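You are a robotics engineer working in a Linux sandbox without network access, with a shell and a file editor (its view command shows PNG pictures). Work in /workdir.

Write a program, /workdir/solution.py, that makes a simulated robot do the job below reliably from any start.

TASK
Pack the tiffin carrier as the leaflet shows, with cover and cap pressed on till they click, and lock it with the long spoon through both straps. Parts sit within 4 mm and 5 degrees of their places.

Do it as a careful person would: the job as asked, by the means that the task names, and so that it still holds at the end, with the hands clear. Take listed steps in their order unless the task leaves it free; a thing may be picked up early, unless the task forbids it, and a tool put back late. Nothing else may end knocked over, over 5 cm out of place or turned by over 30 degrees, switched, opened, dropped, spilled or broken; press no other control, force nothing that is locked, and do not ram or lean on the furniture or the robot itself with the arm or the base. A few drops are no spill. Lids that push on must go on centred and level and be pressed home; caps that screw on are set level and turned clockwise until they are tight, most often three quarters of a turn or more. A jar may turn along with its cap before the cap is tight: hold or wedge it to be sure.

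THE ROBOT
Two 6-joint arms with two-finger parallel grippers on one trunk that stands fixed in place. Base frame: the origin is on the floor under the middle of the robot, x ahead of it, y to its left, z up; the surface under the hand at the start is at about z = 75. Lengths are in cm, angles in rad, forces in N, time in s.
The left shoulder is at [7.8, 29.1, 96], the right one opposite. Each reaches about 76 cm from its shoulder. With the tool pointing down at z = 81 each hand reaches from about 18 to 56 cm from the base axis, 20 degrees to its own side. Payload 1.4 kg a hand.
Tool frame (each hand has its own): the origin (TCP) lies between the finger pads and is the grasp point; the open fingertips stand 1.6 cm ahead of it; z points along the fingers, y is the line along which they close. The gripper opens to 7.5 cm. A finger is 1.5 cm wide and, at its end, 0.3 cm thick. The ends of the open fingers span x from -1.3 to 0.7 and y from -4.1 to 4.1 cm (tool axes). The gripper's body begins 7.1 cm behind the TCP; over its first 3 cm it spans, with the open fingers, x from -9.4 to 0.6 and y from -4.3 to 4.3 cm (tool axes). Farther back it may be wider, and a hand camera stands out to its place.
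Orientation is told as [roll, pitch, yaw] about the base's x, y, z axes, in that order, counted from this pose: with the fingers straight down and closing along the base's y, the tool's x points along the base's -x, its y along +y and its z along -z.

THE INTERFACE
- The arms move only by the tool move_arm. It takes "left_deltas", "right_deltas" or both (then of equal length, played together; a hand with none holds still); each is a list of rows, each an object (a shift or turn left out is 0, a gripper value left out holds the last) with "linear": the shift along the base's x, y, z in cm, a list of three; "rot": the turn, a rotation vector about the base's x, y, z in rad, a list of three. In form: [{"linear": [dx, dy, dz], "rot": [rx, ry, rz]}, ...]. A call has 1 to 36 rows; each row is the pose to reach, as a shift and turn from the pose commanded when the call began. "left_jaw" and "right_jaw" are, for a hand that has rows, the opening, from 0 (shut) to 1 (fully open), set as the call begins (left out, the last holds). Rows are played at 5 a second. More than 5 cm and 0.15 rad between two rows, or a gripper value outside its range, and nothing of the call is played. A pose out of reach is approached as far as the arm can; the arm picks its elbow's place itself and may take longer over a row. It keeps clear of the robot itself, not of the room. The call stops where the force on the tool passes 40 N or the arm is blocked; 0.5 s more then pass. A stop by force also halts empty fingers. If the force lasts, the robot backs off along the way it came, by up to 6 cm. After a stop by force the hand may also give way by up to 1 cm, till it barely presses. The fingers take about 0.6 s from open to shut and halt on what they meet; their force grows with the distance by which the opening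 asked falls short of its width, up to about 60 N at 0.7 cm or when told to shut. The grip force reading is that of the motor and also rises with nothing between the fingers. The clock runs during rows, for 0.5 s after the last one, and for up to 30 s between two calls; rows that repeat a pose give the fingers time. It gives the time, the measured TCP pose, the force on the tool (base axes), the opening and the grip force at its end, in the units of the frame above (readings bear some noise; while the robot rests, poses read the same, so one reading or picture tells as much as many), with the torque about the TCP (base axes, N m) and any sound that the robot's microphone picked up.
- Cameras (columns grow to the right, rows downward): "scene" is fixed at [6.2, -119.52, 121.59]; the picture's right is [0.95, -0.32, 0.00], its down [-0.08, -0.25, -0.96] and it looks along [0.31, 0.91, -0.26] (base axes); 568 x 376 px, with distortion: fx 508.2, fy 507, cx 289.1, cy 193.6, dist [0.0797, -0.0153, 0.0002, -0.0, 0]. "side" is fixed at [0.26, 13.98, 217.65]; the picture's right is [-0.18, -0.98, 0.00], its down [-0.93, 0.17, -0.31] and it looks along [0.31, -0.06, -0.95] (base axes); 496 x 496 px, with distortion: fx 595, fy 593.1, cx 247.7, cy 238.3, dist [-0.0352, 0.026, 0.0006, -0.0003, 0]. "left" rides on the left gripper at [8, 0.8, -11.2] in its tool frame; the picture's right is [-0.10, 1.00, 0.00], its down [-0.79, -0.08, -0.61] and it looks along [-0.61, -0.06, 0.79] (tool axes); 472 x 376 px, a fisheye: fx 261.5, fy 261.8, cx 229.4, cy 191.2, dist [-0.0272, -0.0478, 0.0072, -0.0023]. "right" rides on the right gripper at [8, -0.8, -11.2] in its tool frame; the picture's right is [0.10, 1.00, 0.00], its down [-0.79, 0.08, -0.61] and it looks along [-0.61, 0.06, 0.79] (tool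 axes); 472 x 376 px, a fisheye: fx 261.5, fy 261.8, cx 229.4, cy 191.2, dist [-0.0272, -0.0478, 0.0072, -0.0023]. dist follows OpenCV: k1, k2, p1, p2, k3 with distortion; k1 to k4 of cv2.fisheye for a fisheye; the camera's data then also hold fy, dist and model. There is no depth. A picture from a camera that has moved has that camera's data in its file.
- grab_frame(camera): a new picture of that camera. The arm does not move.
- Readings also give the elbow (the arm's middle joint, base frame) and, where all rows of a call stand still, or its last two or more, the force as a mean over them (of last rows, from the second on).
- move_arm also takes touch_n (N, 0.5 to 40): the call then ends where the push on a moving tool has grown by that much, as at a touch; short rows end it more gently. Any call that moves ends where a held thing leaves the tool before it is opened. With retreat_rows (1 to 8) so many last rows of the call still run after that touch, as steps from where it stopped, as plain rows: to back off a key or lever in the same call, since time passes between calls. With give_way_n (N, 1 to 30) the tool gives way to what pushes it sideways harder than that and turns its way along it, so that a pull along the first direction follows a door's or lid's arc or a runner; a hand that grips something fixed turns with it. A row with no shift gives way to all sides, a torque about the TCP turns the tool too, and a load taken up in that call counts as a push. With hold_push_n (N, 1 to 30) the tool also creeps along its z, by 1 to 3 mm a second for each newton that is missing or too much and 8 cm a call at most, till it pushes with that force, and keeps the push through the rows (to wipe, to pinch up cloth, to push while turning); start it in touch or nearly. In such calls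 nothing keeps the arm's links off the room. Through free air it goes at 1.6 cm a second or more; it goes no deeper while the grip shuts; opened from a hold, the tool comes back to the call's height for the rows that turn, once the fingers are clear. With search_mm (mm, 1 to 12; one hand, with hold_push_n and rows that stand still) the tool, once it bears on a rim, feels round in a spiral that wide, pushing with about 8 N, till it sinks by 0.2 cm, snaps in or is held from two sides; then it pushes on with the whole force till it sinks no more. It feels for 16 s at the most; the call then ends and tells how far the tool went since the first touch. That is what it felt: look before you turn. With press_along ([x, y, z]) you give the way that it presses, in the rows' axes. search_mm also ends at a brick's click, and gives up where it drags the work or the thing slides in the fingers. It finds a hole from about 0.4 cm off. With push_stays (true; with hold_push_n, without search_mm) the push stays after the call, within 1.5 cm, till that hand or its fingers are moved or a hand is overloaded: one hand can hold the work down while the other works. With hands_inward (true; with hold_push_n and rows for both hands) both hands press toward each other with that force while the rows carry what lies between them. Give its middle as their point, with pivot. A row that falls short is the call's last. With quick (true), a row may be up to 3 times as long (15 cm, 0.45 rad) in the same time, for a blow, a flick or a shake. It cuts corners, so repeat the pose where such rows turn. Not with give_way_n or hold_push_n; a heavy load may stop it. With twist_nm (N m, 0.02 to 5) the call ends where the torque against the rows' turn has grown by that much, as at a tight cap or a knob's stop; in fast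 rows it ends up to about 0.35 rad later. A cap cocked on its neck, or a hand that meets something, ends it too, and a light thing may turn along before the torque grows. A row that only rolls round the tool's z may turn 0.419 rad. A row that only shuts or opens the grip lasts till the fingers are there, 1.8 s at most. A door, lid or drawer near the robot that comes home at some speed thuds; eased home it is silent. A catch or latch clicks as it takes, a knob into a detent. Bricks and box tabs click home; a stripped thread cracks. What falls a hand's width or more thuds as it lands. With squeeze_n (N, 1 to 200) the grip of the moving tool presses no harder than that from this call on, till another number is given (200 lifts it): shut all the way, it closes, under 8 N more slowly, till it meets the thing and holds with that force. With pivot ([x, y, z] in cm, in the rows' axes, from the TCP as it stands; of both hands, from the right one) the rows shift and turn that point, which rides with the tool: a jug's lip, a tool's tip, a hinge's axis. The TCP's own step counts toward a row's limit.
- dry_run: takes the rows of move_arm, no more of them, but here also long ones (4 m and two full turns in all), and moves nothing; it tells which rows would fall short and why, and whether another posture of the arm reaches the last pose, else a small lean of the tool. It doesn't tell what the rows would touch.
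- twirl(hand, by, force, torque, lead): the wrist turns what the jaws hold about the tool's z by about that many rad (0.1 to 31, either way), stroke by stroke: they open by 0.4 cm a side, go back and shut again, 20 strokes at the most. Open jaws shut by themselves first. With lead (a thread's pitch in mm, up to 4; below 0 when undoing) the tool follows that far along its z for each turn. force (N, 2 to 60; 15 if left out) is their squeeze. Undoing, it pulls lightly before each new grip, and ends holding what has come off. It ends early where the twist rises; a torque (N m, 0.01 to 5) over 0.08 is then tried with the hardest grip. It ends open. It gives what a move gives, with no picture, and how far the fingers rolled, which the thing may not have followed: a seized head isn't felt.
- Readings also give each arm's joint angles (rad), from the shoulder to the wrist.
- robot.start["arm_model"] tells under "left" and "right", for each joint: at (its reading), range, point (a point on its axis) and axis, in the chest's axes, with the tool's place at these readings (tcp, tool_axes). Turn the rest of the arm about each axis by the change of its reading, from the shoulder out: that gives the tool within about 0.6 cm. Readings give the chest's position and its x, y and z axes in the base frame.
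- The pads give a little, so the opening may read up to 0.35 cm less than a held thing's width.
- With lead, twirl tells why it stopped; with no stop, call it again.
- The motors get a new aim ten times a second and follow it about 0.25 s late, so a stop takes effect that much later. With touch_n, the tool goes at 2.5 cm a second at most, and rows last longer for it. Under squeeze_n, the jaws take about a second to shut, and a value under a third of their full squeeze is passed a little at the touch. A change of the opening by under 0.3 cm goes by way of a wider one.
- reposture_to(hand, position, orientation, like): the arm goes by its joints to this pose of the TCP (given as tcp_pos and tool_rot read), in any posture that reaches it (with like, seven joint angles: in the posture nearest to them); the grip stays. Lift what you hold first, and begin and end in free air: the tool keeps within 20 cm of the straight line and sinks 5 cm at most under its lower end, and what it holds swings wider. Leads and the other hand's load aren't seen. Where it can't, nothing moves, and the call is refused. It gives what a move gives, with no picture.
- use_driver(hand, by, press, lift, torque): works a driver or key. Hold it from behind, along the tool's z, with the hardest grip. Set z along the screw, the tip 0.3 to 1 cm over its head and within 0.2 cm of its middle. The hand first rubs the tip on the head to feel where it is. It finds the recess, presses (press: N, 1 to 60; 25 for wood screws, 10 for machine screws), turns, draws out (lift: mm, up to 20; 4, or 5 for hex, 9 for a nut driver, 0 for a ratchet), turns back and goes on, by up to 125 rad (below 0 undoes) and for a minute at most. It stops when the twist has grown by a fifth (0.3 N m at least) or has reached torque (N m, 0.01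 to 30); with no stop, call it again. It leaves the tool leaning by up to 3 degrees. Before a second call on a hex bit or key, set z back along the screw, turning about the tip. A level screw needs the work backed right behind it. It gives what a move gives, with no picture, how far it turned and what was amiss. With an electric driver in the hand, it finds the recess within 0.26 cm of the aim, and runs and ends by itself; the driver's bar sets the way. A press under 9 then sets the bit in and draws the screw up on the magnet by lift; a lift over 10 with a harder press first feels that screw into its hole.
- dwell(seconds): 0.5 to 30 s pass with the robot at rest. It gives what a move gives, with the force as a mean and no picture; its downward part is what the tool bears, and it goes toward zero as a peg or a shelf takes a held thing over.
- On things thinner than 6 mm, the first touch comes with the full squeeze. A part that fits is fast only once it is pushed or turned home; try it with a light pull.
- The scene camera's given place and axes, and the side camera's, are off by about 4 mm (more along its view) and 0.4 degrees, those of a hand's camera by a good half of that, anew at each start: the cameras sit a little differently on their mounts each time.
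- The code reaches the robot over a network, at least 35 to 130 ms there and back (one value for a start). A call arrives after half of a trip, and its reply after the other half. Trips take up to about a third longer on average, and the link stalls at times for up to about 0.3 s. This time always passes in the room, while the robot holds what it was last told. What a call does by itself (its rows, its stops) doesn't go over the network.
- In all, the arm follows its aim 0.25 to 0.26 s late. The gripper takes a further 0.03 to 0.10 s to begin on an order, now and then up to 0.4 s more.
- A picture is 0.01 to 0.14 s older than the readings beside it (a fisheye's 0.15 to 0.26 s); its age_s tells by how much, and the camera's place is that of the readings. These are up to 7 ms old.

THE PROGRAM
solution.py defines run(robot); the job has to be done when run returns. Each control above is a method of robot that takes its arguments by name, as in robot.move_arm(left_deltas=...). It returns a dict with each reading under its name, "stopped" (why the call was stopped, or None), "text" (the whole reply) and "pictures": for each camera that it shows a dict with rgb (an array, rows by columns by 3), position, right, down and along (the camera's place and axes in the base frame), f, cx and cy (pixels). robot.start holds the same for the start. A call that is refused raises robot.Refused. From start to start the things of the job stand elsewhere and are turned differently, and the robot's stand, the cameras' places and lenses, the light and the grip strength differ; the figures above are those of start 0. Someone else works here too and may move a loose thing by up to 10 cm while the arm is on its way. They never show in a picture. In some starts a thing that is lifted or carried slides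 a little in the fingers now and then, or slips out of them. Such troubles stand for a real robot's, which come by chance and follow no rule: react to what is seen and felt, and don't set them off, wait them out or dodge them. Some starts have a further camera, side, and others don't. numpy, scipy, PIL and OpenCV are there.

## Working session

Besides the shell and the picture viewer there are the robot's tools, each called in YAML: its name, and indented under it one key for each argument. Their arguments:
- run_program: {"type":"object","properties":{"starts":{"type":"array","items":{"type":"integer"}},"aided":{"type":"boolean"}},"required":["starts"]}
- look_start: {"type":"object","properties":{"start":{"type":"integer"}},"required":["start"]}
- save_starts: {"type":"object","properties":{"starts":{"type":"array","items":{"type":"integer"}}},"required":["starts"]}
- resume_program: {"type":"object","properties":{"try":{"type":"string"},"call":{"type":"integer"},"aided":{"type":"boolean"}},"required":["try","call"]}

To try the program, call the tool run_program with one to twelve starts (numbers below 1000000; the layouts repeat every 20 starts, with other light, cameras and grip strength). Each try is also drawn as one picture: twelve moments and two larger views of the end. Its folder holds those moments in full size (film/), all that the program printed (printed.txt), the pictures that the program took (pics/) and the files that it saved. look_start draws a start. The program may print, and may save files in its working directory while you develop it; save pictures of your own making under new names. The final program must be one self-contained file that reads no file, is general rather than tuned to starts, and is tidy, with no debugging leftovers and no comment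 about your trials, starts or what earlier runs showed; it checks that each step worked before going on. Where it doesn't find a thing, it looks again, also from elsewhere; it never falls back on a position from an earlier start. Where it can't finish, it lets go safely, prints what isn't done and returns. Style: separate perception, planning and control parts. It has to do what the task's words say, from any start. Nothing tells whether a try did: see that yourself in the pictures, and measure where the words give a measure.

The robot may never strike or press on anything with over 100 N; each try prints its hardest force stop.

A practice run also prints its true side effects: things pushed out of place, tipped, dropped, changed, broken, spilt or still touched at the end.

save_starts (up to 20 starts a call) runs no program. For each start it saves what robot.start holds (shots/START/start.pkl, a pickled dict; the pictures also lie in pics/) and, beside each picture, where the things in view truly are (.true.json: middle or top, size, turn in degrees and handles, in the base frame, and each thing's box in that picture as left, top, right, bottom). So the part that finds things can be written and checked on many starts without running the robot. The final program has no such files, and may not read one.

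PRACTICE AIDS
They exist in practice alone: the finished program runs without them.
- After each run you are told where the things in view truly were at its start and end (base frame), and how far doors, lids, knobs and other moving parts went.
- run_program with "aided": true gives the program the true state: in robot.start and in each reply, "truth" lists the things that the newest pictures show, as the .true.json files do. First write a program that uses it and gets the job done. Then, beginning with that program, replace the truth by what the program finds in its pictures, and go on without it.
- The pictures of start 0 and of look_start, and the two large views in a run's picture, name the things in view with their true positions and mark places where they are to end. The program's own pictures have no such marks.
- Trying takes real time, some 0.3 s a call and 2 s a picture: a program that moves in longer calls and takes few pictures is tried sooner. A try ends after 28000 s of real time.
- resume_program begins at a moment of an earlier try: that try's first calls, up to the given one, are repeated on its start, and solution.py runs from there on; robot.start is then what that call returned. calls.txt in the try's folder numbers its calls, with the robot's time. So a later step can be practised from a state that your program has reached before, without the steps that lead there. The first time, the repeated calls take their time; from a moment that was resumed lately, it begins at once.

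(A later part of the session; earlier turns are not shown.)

run_program:
  starts: [131,132,133,134,135,136,137,138,139,140,141,142]

```text
start 131: the program ran to its end; ended at 933 s after 507 calls; force stops 0; side effects: none; picture: runs/058_start131/film.png
truly, at the start (base frame, cm): carrier frame middle [49.1, 0.7, 82.6], turned -84.0 degrees; dal tin middle [25.9, 7.6, 77.0], turned -51.0 degrees; rice tin middle [27.9, -14.5, 77.8], turned -84.0 degrees; bread tin middle [26.0, 42.7, 77.8], turned -140.0 degrees; pickle pot middle [31.3, 24.2, 77.1], turned 151.0 degrees; carrier lid middle [32.8, -31.4, 77.8], turned -92.0 degrees; locking spoon middle [44.8, -21.8, 76.9], turned -92.0 degrees; dal cover middle [41.7, 16.3, 76.5], turned 171.0 degrees; pot cap middle [44.5, 48.4, 75.9], turned -156.0 degrees; first tiffin board middle [35.0, 30.4, 75.4], turned -89.0 degrees; tumbler middle [53.0, 19.5, 79.6], turned -90.0 degrees; teaspoon middle [49.5, 33.0, 75.7], turned -84.0 degrees; second tiffin board middle [38.8, -23.6, 76.0], turned -92.0 degrees; mug middle [66.5, 17.5, 79.7], turned 110.0 degrees; leaflet middle [67.1, -21.6, 88.3], turned -91.0 degrees
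truly, at the end (base frame, cm): carrier frame middle [39.9, 0.1, 82.6], turned -91.0 degrees; dal tin middle [39.8, 0.0, 77.4], turned -91.0 degrees; rice tin middle [39.9, 0.0, 81.4], turned -91.0 degrees; bread tin middle [39.8, 0.1, 85.4], turned 89.0 degrees; pickle pot middle [39.8, 0.1, 85.1], turned 116.0 degrees; carrier lid middle [39.8, 0.2, 89.4], turned -90.0 degrees; locking spoon middle [39.8, -1.4, 88.3], turned -92.0 degrees; dal cover middle [39.8, 0.0, 78.4], turned -100.0 degrees; pot cap middle [39.8, 0.1, 86.2], turned -155.0 degrees; holder cap middle [25.4, -48.4, 76.4], turned -49.0 degrees; toothpick holder middle [27.8, -46.1, 76.4], turned -46.0 degrees; curry plate middle [29.6, -61.7, 76.4], turned -50.0 degrees; first tiffin board middle [35.0, 30.4, 75.4], turned -89.0 degrees; jug lid middle [48.2, -70.2, 97.0], turned 28.0 degrees; second tiffin board middle [38.8, -23.6, 76.0], turned -92.0 degrees; water jug middle [46.0, -71.4, 85.9], turned 28.0 degrees
Taking it up again: stopped in row 11 (left hand): the held thing left the tool; the commanded pose is now the measured one
The carrier is packed and locked.

start 132: the program ran to its end; ended at 877 s after 469 calls; force stops 0; side effects: none; picture: runs/058_start132/film.png
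truly, at the start (base frame, cm): carrier frame middle [58.2, 1.1, 82.6], turned -79.0 degrees; dal tin middle [42.2, -0.9, 77.0], turned 55.0 degrees; rice tin middle [43.6, -18.1, 77.8], turned -146.0 degrees; bread tin middle [36.1, 36.2, 77.8], turned 17.0 degrees; pickle pot middle [49.1, 37.8, 77.1], turned -76.0 degrees; carrier lid middle [41.6, -35.7, 77.8], turned 28.0 degrees; locking spoon middle [57.9, -25.4, 76.9], turned -89.0 degrees; dal cover middle [41.1, 17.9, 76.5], turned 106.0 degrees; pot cap middle [58.0, 38.8, 76.0], turned 13.0 degrees; first tiffin board middle [44.7, 26.4, 75.4], turned -94.0 degrees; second tiffin board middle [51.9, -27.5, 76.0], turned -89.0 degrees; tumbler middle [63.0, 14.5, 79.6], turned -90.0 degrees; teaspoon middle [59.5, 28.0, 75.7], turned -84.0 degrees
truly, at the end (base frame, cm): carrier frame middle [42.5, 4.4, 82.6], turned -68.0 degrees; dal tin middle [42.4, 4.3, 77.4], turned 112.0 degrees; rice tin middle [42.4, 4.3, 81.4], turned -68.0 degrees; bread tin middle [42.4, 4.4, 85.4], turned -67.0 degrees; pickle pot middle [42.4, 4.3, 85.1], turned -160.0 degrees; carrier lid middle [42.5, 4.3, 89.4], turned 112.0 degrees; locking spoon middle [43.0, 3.0, 88.3], turned -68.0 degrees; dal cover middle [42.4, 4.3, 78.4], turned 142.0 degrees; pot cap middle [42.4, 4.3, 86.2], turned -120.0 degrees; holder cap middle [35.4, -53.4, 76.4], turned -49.0 degrees; toothpick holder middle [37.8, -51.1, 76.4], turned -46.0 degrees; curry plate middle [39.6, -66.7, 76.4], turned -50.0 degrees; first tiffin board middle [44.7, 26.0, 75.4], turned -94.0 degrees; second tiffin board middle [51.9, -27.5, 76.0], turned -89.0 degrees
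The carrier is packed and locked.

start 133: the program ran to its end; ended at 916 s after 482 calls; force stops 0; side effects: none; picture: runs/058_start133/film.png
truly, at the start (base frame, cm): carrier frame middle [35.1, -4.1, 82.6], turned 142.0 degrees; dal tin middle [32.6, 14.3, 77.8], turned 176.0 degrees; rice tin middle [33.5, -22.1, 77.8], turned -111.0 degrees; bread tin middle [31.9, 36.8, 77.8], turned -61.0 degrees; pickle pot middle [43.9, 37.9, 76.8], turned 155.0 degrees; carrier lid middle [34.3, -42.2, 77.8], turned -89.0 degrees; locking spoon middle [50.1, -31.9, 76.9], turned -89.0 degrees; dal cover middle [47.3, 12.5, 76.5], turned -90.0 degrees; pot cap middle [46.8, 23.5, 76.3], turned -90.0 degrees; first tiffin board middle [40.8, 21.0, 75.4], turned -90.0 degrees; second tiffin board middle [44.2, -34.1, 76.0], turned -89.0 degrees; teaspoon middle [54.5, 23.0, 75.7], turned -84.0 degrees; tumbler middle [58.0, 9.5, 79.6], turned -90.0 degrees
truly, at the end (base frame, cm): carrier frame middle [39.2, -2.5, 82.6], turned 112.0 degrees; dal tin middle [39.1, -2.5, 77.4], turned 113.0 degrees; rice tin middle [39.1, -2.5, 81.4], turned -68.0 degrees; bread tin middle [39.1, -2.5, 85.4], turned -68.0 degrees; pickle pot middle [39.1, -2.5, 85.1], turned 176.0 degrees; carrier lid middle [39.1, -2.6, 89.4], turned -68.0 degrees; locking spoon middle [39.7, -3.9, 88.3], turned -68.0 degrees; dal cover middle [39.1, -2.5, 78.4], turned -81.0 degrees; pot cap middle [39.1, -2.5, 86.2], turned 23.0 degrees; toothpick holder middle [32.8, -56.1, 76.4], turned -46.0 degrees; holder cap middle [30.4, -58.4, 76.4], turned -49.0 degrees; second tiffin board middle [44.2, -34.1, 76.0], turned -89.0 degrees; curry plate middle [34.6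, -71.7, 76.4], turned -50.0 degrees; first tiffin board middle [40.8, 21.0, 75.4], turned -90.0 degrees
The carrier is packed and locked.

start 134: the program ran to its end; ended at 1012 s after 532 calls; force stops 0; side effects: none; picture: runs/058_start134/film.png
truly, at the start (base frame, cm): carrier frame middle [50.6, -15.9, 82.6], turned -41.0 degrees; dal tin middle [30.4, 8.0, 77.8], turned 17.0 degrees; rice tin middle [33.6, -22.9, 77.4], turned -42.0 degrees; bread tin middle [30.8, 32.0, 77.6], turned 140.0 degrees; pickle pot middle [42.4, 27.9, 77.1], turned 137.0 degrees; carrier lid middle [33.7, -51.0, 77.8], turned 38.0 degrees; locking spoon middle [50.0, -41.2, 76.9], turned -91.0 degrees; dal cover middle [46.3, 6.0, 76.5], turned -90.0 degrees; pot cap middle [35.8, -9.8, 75.5], turned -61.0 degrees; first tiffin board middle [39.8, 14.5, 75.4], turned -90.0 degrees; second tiffin board middle [43.9, -43.1, 76.0], turned -91.0 degrees; teaspoon middle [54.5, 13.0, 75.7], turned -84.0 degrees; tumbler middle [58.0, -0.5, 79.6], turned -90.0 degrees; toothpick holder middle [32.8, -66.1, 76.4], turned -46.0 degrees
truly, at the end (base frame, cm): carrier frame middle [38.5, -7.1, 82.6], turned -67.0 degrees; dal tin middle [38.4, -7.1, 77.4], turned -67.0 degrees; rice tin middle [38.4, -7.1, 81.4], turned 113.0 degrees; bread tin middle [38.4, -7.1, 85.4], turned 114.0 degrees; pickle pot middle [38.4, -7.1, 85.1], turned 70.0 degrees; carrier lid middle [38.5, -7.2, 89.4], turned 113.0 degrees; locking spoon middle [39.2, -8.4, 88.3], turned -67.0 degrees; dal cover middle [38.4, -7.1, 78.4], turned -126.0 degrees; pot cap middle [38.4, -7.1, 86.2], turned -127.0 degrees; toothpick holder middle [32.8, -66.1, 76.4], turned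 -46.0 degrees; second tiffin board middle [43.9, -43.1, 76.0], turned -91.0 degrees; holder cap middle [30.4, -68.4, 76.4], turned -49.0 degrees; first tiffin board middle [39.8, 14.5, 75.4], turned -90.0 degrees
Taking it up again: the fingers missed the frame
The carrier is packed and locked.

start 135: the program ran to its end; ended at 810 s after 433 calls; force stops 0; side effects: none; picture: runs/058_start135/film.png
truly, at the start (base frame, cm): carrier frame middle [53.5, -9.7, 82.6], turned -42.0 degrees; dal tin middle [36.1, 7.1, 77.8], turned 31.0 degrees; rice tin middle [34.5, -12.9, 77.0], turned 134.0 degrees; bread tin middle [35.6, 24.3, 77.8], turned 45.0 degrees; pickle pot middle [52.9, 31.6, 77.1], turned -61.0 degrees; carrier lid middle [38.2, -49.9, 77.8], turned 173.0 degrees; locking spoon middle [54.6, -35.4, 76.9], turned -89.0 degrees; dal cover middle [50.9, 7.8, 76.5], turned -89.0 degrees; pot cap middle [48.6, 19.0, 76.3], turned -62.0 degrees; toothpick holder middle [37.8, -61.1, 76.4], turned -46.0 degrees; holder cap middle [35.4, -63.4, 76.4], turned -49.0 degrees; second tiffin board middle [48.6, -37.5, 76.0], turned -89.0 degrees; first tiffin board middle [44.3, 16.1, 75.4], turned -89.0 degrees; curry plate middle [39.6, -76.7, 76.4], turned -50.0 degrees
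truly, at the end (base frame, cm): carrier frame middle [44.8, -5.7, 82.6], turned -68.0 degrees; dal tin middle [44.7, -5.7, 77.4], turned 112.0 degrees; rice tin middle [44.8, -5.9, 81.4], turned 113.0 degrees; bread tin middle [44.7, -5.7, 85.4], turned -68.0 degrees; pickle pot middle [44.7, -5.8, 85.1], turned -130.0 degrees; carrier lid middle [44.9, -5.8, 89.4], turned -67.0 degrees; locking spoon middle [45.5, -7.0, 88.3], turned -68.0 degrees; dal cover middle [44.7, -5.7, 78.4], turned -82.0 degrees; pot cap middle [44.7, -5.8, 86.2], turned -103.0 degrees; toothpick holder middle [37.8, -61.1, 76.4], turned -46.0 degrees; holder cap middle [35.4, -63.4, 76.4], turned -49.0 degrees; second tiffin board middle [48.6, -37.5, 76.0], turned -89.0 degrees; curry plate middle [39.6, -76.7, 76.4], turned -50.0 degrees
Taking it up again: stopped in row 11 (left hand): the held thing left the tool; the commanded pose is now the measured one
The carrier is packed and locked.

start 136: the program ran to its end; ended at 1170 s after 605 calls; force stops 0; side effects: none; picture: runs/058_start136/film.png
truly, at the start (base frame, cm): carrier frame middle [43.2, -6.9, 82.6], turned 71.0 degrees; dal tin middle [39.1, 10.4, 77.8], turned 44.0 degrees; rice tin middle [43.3, -28.5, 77.8], turned -179.0 degrees; bread tin middle [43.2, 28.4, 77.8], turned -89.0 degrees; pickle pot middle [44.5, 40.5, 76.3], turned 160.0 degrees; carrier lid middle [46.5, -44.9, 77.8], turned -166.0 degrees; locking spoon middle [58.0, -31.5, 76.9], turned -90.0 degrees; dal cover middle [55.6, 12.1, 76.5], turned -89.0 degrees; pot cap middle [55.3, 41.1, 75.5], turned 174.0 degrees; second tiffin board middle [52.0, -33.5, 76.0], turned -90.0 degrees; first tiffin board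 middle [49.0, 20.5, 75.4], turned -89.0 degrees
truly, at the end (base frame, cm): carrier frame middle [47.7, -1.9, 82.6], turned 112.0 degrees; dal tin middle [47.6, -2.1, 77.4], turned 112.0 degrees; rice tin middle [47.6, -2.0, 81.4], turned -68.0 degrees; bread tin middle [47.6, -1.8, 85.4], turned -68.0 degrees; pickle pot middle [47.7, -1.8, 85.1], turned 32.0 degrees; carrier lid middle [47.6, -2.0, 89.4], turned -68.0 degrees; locking spoon middle [48.1, -3.2, 88.3], turned -69.0 degrees; dal cover middle [47.6, -2.1, 78.4], turned -97.0 degrees; pot cap middle [47.7, -1.8, 86.2], turned 109.0 degrees; holder cap middle [40.4, -58.4, 76.4], turned -49.0 degrees; toothpick holder middle [42.8, -56.1, 76.4], turned -46.0 degrees; second tiffin board middle [52.0, -33.5, 76.0], turned -90.0 degrees; curry plate middle [44.6, -71.7, 76.4], turned -50.0 degrees
Taking it up again: stopped in row 18 (right hand): the held thing left the tool; the commanded pose is now the measured one
Taking it up again: stopped in row 11 (left hand): the held thing left the tool; the commanded pose is now the measured one
Taking it up again: stopped in row 13 (right hand): the held thing left the tool; the commanded pose is now the measured one
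Taking it up again: the right arm: out of reach
The carrier is packed and locked.

start 137: the program ran to its end; ended at 723 s after 387 calls; force stops 0; side effects: none; picture: runs/058_start137/film.png
truly, at the start (base frame, cm): carrier frame middle [51.5, 2.7, 82.6], turned -89.0 degrees; dal tin middle [36.5, 24.3, 77.8], turned 151.0 degrees; rice tin middle [43.7, -13.1, 77.8], turned 75.0 degrees; bread tin middle [39.1, 45.7, 77.8], turned 26.0 degrees; pickle pot middle [50.5, 30.0, 77.1], turned -144.0 degrees; carrier lid middle [40.9, -29.8, 77.8], turned 151.0 degrees; locking spoon middle [56.6, -21.1, 76.9], turned -92.0 degrees; dal cover middle [51.5, 16.7, 76.5], turned -23.0 degrees; pot cap middle [35.4, 4.1, 75.5], turned 83.0 degrees; second tiffin board middle [50.5, -22.9, 76.0], turned -92.0 degrees; first tiffin board middle [45.8, 31.0, 75.4], turned -90.0 degrees; tumbler middle [63.0, 19.5, 79.6], turned -90.0 degrees; teaspoon middle [59.5, 33.0, 75.7], turned -84.0 degrees; toothpick holder middle [37.9, -46.1, 76.4], turned -46.0 degrees; holder cap middle [35.5, -48.4, 76.4], turned -49.0 degrees
truly, at the end (base frame, cm): carrier frame middle [51.4, 2.8, 82.6], turned -89.0 degrees; dal tin middle [51.3, 2.9, 77.4], turned 91.0 degrees; rice tin middle [51.3, 2.9, 81.4], turned 91.0 degrees; bread tin middle [51.3, 2.8, 85.4], turned -89.0 degrees; pickle pot middle [51.4, 2.8, 85.1], turned 128.0 degrees; carrier lid middle [51.4, 2.9, 89.4], turned 91.0 degrees; locking spoon middle [51.4, 1.4, 88.3], turned -89.0 degrees; dal cover middle [51.3, 2.9, 78.4], turned -52.0 degrees; pot cap middle [51.4, 2.8, 86.2], turned 24.0 degrees; holder cap middle [35.5, -48.4, 76.4], turned -49.0 degrees; toothpick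 holder middle [37.9, -46.1, 76.4], turned -46.0 degrees; curry plate middle [39.6, -61.7, 76.4], turned -50.0 degrees; first tiffin board middle [45.8, 31.0, 75.4], turned -90.0 degrees; jug lid middle [58.2, -70.2, 97.0], turned 28.0 degrees; second tiffin board middle [50.5, -22.9, 76.0], turned -92.0 degrees; water jug middle [56.0, -71.4, 85.9], turned 28.0 degrees
The carrier is packed and locked.

start 138: the program ran to its end; ended at 810 s after 431 calls; force stops 0; side effects: none; picture: runs/058_start138/film.png
truly, at the start (base frame, cm): carrier frame middle [49.9, -12.4, 82.6], turned -92.0 degrees; dal tin middle [33.6, 12.6, 77.8], turned 30.0 degrees; rice tin middle [37.6, -27.1, 77.8], turned -95.0 degrees; bread tin middle [33.0, 30.4, 77.8], turned 74.0 degrees; pickle pot middle [42.5, -2.7, 76.3], turned -168.0 degrees; carrier lid middle [36.2, -46.8, 77.8], turned -95.0 degrees; locking spoon middle [48.7, -37.9, 76.9], turned -95.0 degrees; dal cover middle [32.6, -12.5, 75.7], turned 148.0 degrees; pot cap middle [47.6, 26.6, 76.3], turned 58.0 degrees; first tiffin board middle [40.5, 17.6, 75.4], turned -91.0 degrees; second tiffin board middle [42.5, -39.4, 76.0], turned -95.0 degrees; tumbler middle [58.0, 4.5, 79.6], turned -90.0 degrees; teaspoon middle [54.5, 18.0, 75.7], turned -84.0 degrees; toothpick holder middle [32.8, -61.1, 76.4], turned -46.0 degrees
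truly, at the end (base frame, cm): carrier frame middle [42.7, -4.5, 82.6], turned -67.0 degrees; dal tin middle [42.5, -4.4, 77.4], turned -67.0 degrees; rice tin middle [42.6, -4.6, 81.4], turned -67.0 degrees; bread tin middle [42.7, -4.4, 85.4], turned -68.0 degrees; pickle pot middle [42.8, -4.4, 85.1], turned 170.0 degrees; carrier lid middle [42.6, -4.5, 89.4], turned -68.0 degrees; locking spoon middle [43.3, -5.7, 88.3], turned -67.0 degrees; dal cover middle [42.5, -4.4, 78.4], turned 96.0 degrees; pot cap middle [42.8, -4.4, 86.2], turned 64.0 degrees; toothpick holder middle [32.8, -61.1, 76.4], turned -46.0 degrees; holder cap middle [30.4, -63.4, 76.4], turned -49.0 degrees; second tiffin board middle [42.5, -39.4, 76.0], turned -95.0 degrees; curry plate middle [34.6, -76.7, 76.4], turned -50.0 degrees; first tiffin board middle [40.5, 17.6, 75.4], turned -91.0 degrees
The carrier is packed and locked.

start 139: the program ran to its end; ended at 811 s after 430 calls; force stops 0; side effects: none; picture: runs/058_start139/film.png
truly, at the start (base frame, cm): carrier frame middle [47.9, 7.2, 82.6], turned -12.0 degrees; dal tin middle [27.6, 26.3, 77.8], turned 114.0 degrees; rice tin middle [28.1, -12.9, 77.8], turned 65.0 degrees; bread tin middle [26.9, 44.3, 77.8], turned -163.0 degrees; pickle pot middle [30.3, 11.8, 76.3], turned -106.0 degrees; carrier lid middle [34.4, -33.8, 77.8], turned -174.0 degrees; locking spoon middle [45.7, -21.2, 76.9], turned -91.0 degrees; dal cover middle [42.3, 22.5, 76.5], turned -90.0 degrees; pot cap middle [42.3, 46.7, 76.3], turned 93.0 degrees; first tiffin board middle [35.8, 31.0, 75.4], turned -90.0 degrees; tumbler middle [53.0, 19.5, 79.6], turned -90.0 degrees; teaspoon middle [49.5,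 33.0, 75.7], turned -84.0 degrees; second tiffin board middle [39.7, -23.1, 76.0], turned -91.0 degrees; mug middle [66.5, 17.5, 79.7], turned 110.0 degrees; leaflet middle [63.2, -22.0, 88.3], turned -91.0 degrees; toothpick holder middle [27.9, -46.1, 76.4], turned -46.0 degrees
truly, at the end (base frame, cm): carrier frame middle [36.4, 2.5, 82.6], turned 89.0 degrees; dal tin middle [36.3, 2.6, 77.4], turned -90.0 degrees; rice tin middle [36.3, 2.3, 81.4], turned 89.0 degrees; bread tin middle [36.3, 2.4, 85.4], turned 89.0 degrees; pickle pot middle [36.3, 2.3, 85.1], turned -46.0 degrees; carrier lid middle [36.4, 2.4, 89.4], turned -90.0 degrees; locking spoon middle [36.3, 1.1, 88.3], turned -91.0 degrees; dal cover middle [36.3, 2.6, 78.4], turned -15.0 degrees; pot cap middle [36.3, 2.3, 86.2], turned -178.0 degrees; holder cap middle [25.5, -48.4, 76.4], turned -49.0 degrees; toothpick holder middle [27.9, -46.1, 76.4], turned -46.0 degrees; curry plate middle [29.6, -61.7, 76.4], turned -50.0 degrees; first tiffin board middle [35.8, 31.0, 75.4], turned -90.0 degrees; jug lid middle [48.2, -70.2, 97.0], turned 28.0 degrees; water jug middle [46.0, -71.4, 85.9], turned 28.0 degrees; second tiffin board middle [39.7, -23.1, 76.0], turned -91.0 degrees
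Taking it up again: the frame is not where it was
The carrier is packed and locked.

start 140: the program ran to its end; ended at 821 s after 423 calls; force stops 0; side effects: none; picture: runs/058_start140/film.png
truly, at the start (base frame, cm): carrier frame middle [47.6, 3.5, 82.6], turned -116.0 degrees; dal tin middle [33.0, 21.8, 77.8], turned -93.0 degrees; rice tin middle [32.0, -16.4, 77.8], turned -171.0 degrees; bread tin middle [32.5, 36.6, 77.8], turned 92.0 degrees; pickle pot middle [45.6, 44.7, 77.1], turned 26.0 degrees; carrier lid middle [33.6, -33.9, 77.8], turned 72.0 degrees; locking spoon middle [48.0, -21.5, 76.9], turned -90.0 degrees; dal cover middle [33.1, 2.6, 75.7], turned 23.0 degrees; pot cap middle [42.5, 33.5, 76.3], turned -20.0 degrees; first tiffin board middle [39.2, 29.4, 75.4], turned -93.0 degrees; second tiffin board middle [42.0, -23.5, 76.0], turned -90.0 degrees; tumbler middle [58.0, 19.5, 79.6], turned -90.0 degrees; teaspoon middle [54.5, 33.0, 75.7], turned -84.0 degrees
truly, at the end (base frame, cm): carrier frame middle [37.0, 0.6, 82.6], turned -91.0 degrees; dal tin middle [36.9, 0.7, 77.4], turned 89.0 degrees; rice tin middle [37.0, 0.7, 81.4], turned -91.0 degrees; bread tin middle [37.0, 0.7, 85.4], turned -91.0 degrees; pickle pot middle [37.0, 0.7, 85.1], turned -80.0 degrees; carrier lid middle [36.9, 0.7, 89.4], turned 90.0 degrees; locking spoon middle [36.9, -0.7, 88.3], turned -91.0 degrees; dal cover middle [36.9, 0.7, 78.4], turned -67.0 degrees; pot cap middle [37.0, 0.7, 86.2], turned -125.0 degrees; holder cap middle [30.4, -48.4, 76.4], turned -49.0 degrees; toothpick holder middle [32.8, -46.1, 76.4], turned -46.0 degrees; curry plate middle [34.6, -61.7, 76.4], turned -50.0 degrees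; first tiffin board middle [39.2, 29.4, 75.4], turned -93.0 degrees; jug lid middle [53.2, -70.2, 97.0], turned 28.0 degrees; second tiffin board middle [42.0, -23.5, 76.0], turned -90.0 degrees; water jug middle [51.0, -71.4, 85.9], turned 28.0 degrees
The carrier is packed and locked.

start 141: the program ran to its end; ended at 876 s after 450 calls; force stops 0; side effects: none; picture: runs/058_start141/film.png
truly, at the start (base frame, cm): carrier frame middle [44.0, -6.3, 82.6], turned 14.0 degrees; dal tin middle [40.1, 13.0, 77.8], turned -90.0 degrees; rice tin middle [36.5, -22.6, 77.8], turned 155.0 degrees; bread tin middle [37.9, 31.3, 77.8], turned 144.0 degrees; pickle pot middle [51.1, 27.9, 77.1], turned -116.0 degrees; carrier lid middle [38.9, -42.0, 77.8], turned -24.0 degrees; locking spoon middle [52.9, -31.0, 76.9], turned -87.0 degrees; dal cover middle [52.3, 12.5, 76.5], turned -90.0 degrees; pot cap middle [50.1, 37.7, 76.1], turned -169.0 degrees; second tiffin board middle [47.0, -33.2, 76.0], turned -87.0 degrees; first tiffin board middle [45.8, 21.0, 75.4], turned -90.0 degrees
truly, at the end (base frame, cm): carrier frame middle [44.5, -1.7, 82.6], turned -89.0 degrees; dal tin middle [44.4, -1.7, 77.4], turned -89.0 degrees; rice tin middle [44.4, -1.8, 81.4], turned -89.0 degrees; bread tin middle [44.5, -1.6, 85.4], turned 91.0 degrees; pickle pot middle [44.5, -1.6, 85.1], turned -26.0 degrees; carrier lid middle [44.4, -1.7, 89.4], turned -89.0 degrees; locking spoon middle [44.4, -3.3, 88.3], turned -89.0 degrees; dal cover middle [44.4, -1.7, 78.4], turned 1.0 degrees; pot cap middle [44.5, -1.6, 86.2], turned 101.0 degrees; holder cap middle [35.4, -58.4, 76.4], turned -49.0 degrees; toothpick holder middle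 [37.8, -56.1, 76.4], turned -46.0 degrees; second tiffin board middle [47.0, -33.2, 76.0], turned -87.0 degrees; curry plate middle [39.6, -71.7, 76.4], turned -50.0 degrees; first tiffin board middle [45.8, 21.0, 75.4], turned -90.0 degrees
The carrier is packed and locked.

start 142: the program ran to its end; ended at 919 s after 474 calls; force stops 0; side effects: none; picture: runs/058_start142/film.png
truly, at the start (base frame, cm): carrier frame middle [54.4, 4.0, 82.6], turned -32.0 degrees; dal tin middle [41.9, 23.3, 77.8], turned 11.0 degrees; rice tin middle [39.6, -10.8, 77.8], turned -91.0 degrees; bread tin middle [40.2, 48.0, 77.8], turned -68.0 degrees; pickle pot middle [57.5, 52.3, 76.3], turned 177.0 degrees; carrier lid middle [46.1, -33.8, 77.8], turned 94.0 degrees; locking spoon middle [54.9, -21.3, 76.9], turned -85.0 degrees; dal cover middle [40.1, 5.4, 75.7], turned -82.0 degrees; pot cap middle [45.8, 35.1, 76.3], turned 117.0 degrees; holder cap middle [35.4, -48.4, 76.4], turned -49.0 degrees; toothpick holder middle [37.8, -46.1, 76.4], turned -46.0 degrees; curry plate middle [39.6, -61.7, 76.4], turned -50.0 degrees; first tiffin board middle [44.6, 32.5, 75.4], turned -89.0 degrees; second tiffin board middle [49.1, -23.9, 76.0], turned -85.0 degrees; jug lid middle [58.2, -70.2, 97.0], turned 28.0 degrees; water jug middle [56.0, -71.4, 85.9], turned 28.0 degrees
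truly, at the end (base frame, cm): carrier frame middle [45.3, 3.3, 82.6], turned -88.0 degrees; dal tin middle [45.2, 3.4, 77.4], turned -88.0 degrees; rice tin middle [45.2, 3.5, 81.4], turned -88.0 degrees; bread tin middle [45.2, 3.4, 85.4], turned 91.0 degrees; pickle pot middle [45.3, 3.4, 85.1], turned -166.0 degrees; carrier lid middle [45.4, 3.5, 89.4], turned 92.0 degrees; locking spoon middle [45.2, 1.7, 88.3], turned -88.0 degrees; dal cover middle [45.2, 3.4, 78.4], turned -123.0 degrees; pot cap middle [45.3, 3.4, 86.2], turned 149.0 degrees; holder cap middle [35.4, -48.4, 76.4], turned -49.0 degrees; toothpick holder middle [37.8, -46.1, 76.4], turned -46.0 degrees; curry plate middle [39.6, -61.7, 76.4], turned -50.0 degrees; first tiffin board middle [44.6, 32.5, 75.4], turned -89.0 degrees; jug lid middle [58.2, -70.2, 97.0], turned 28.0 degrees; second tiffin board middle [49.1, -23.9, 76.0], turned -85.0 degrees; water jug middle [56.0, -71.4, 85.9], turned 28.0 degrees
Taking it up again: the pot is not where it was
The carrier is packed and locked.
```

View /workdir/runs/058_start136/film.png

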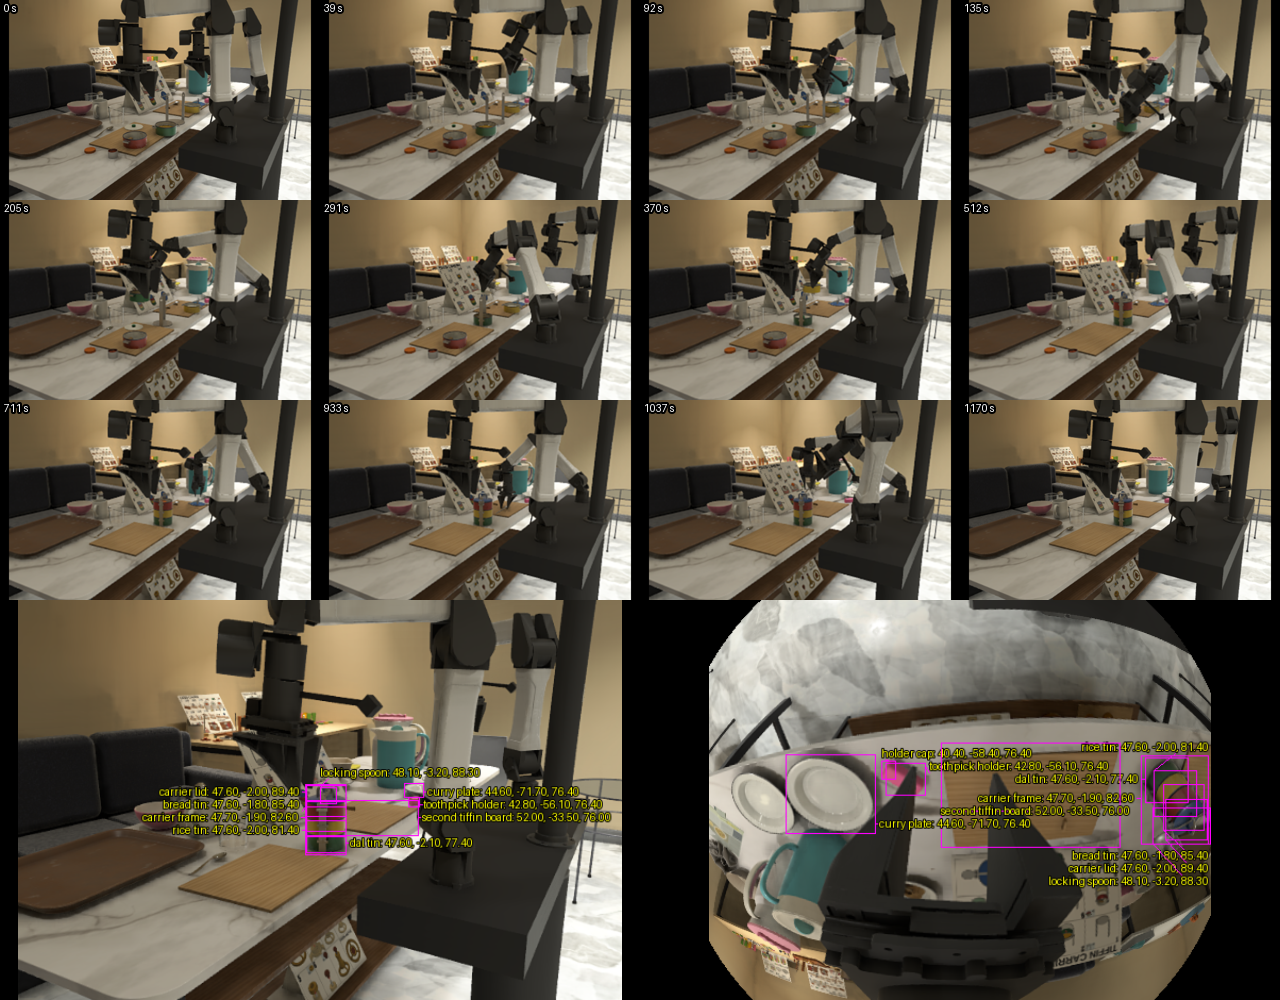

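```bash
cd /workdir; cmp solution.py runs/058_start142/solution.py && cmp solution.py tmp/solution_058.py && echo same; grep -c "left the tool" runs/058_*/printed.txt | tr '\n' ' '
```

```text
same
runs/058_start131/printed.txt:1 runs/058_start132/printed.txt:0 runs/058_start133/printed.txt:0 runs/058_start134/printed.txt:0 runs/058_start135/printed.txt:1 runs/058_start136/printed.txt:3 runs/058_start137/printed.txt:0 runs/058_start138/printed.txt:0 runs/058_start139/printed.txt:0 runs/058_start140/printed.txt:0 runs/058_start141/printed.txt:0 runs/058_start142/printed.txt:0 
```

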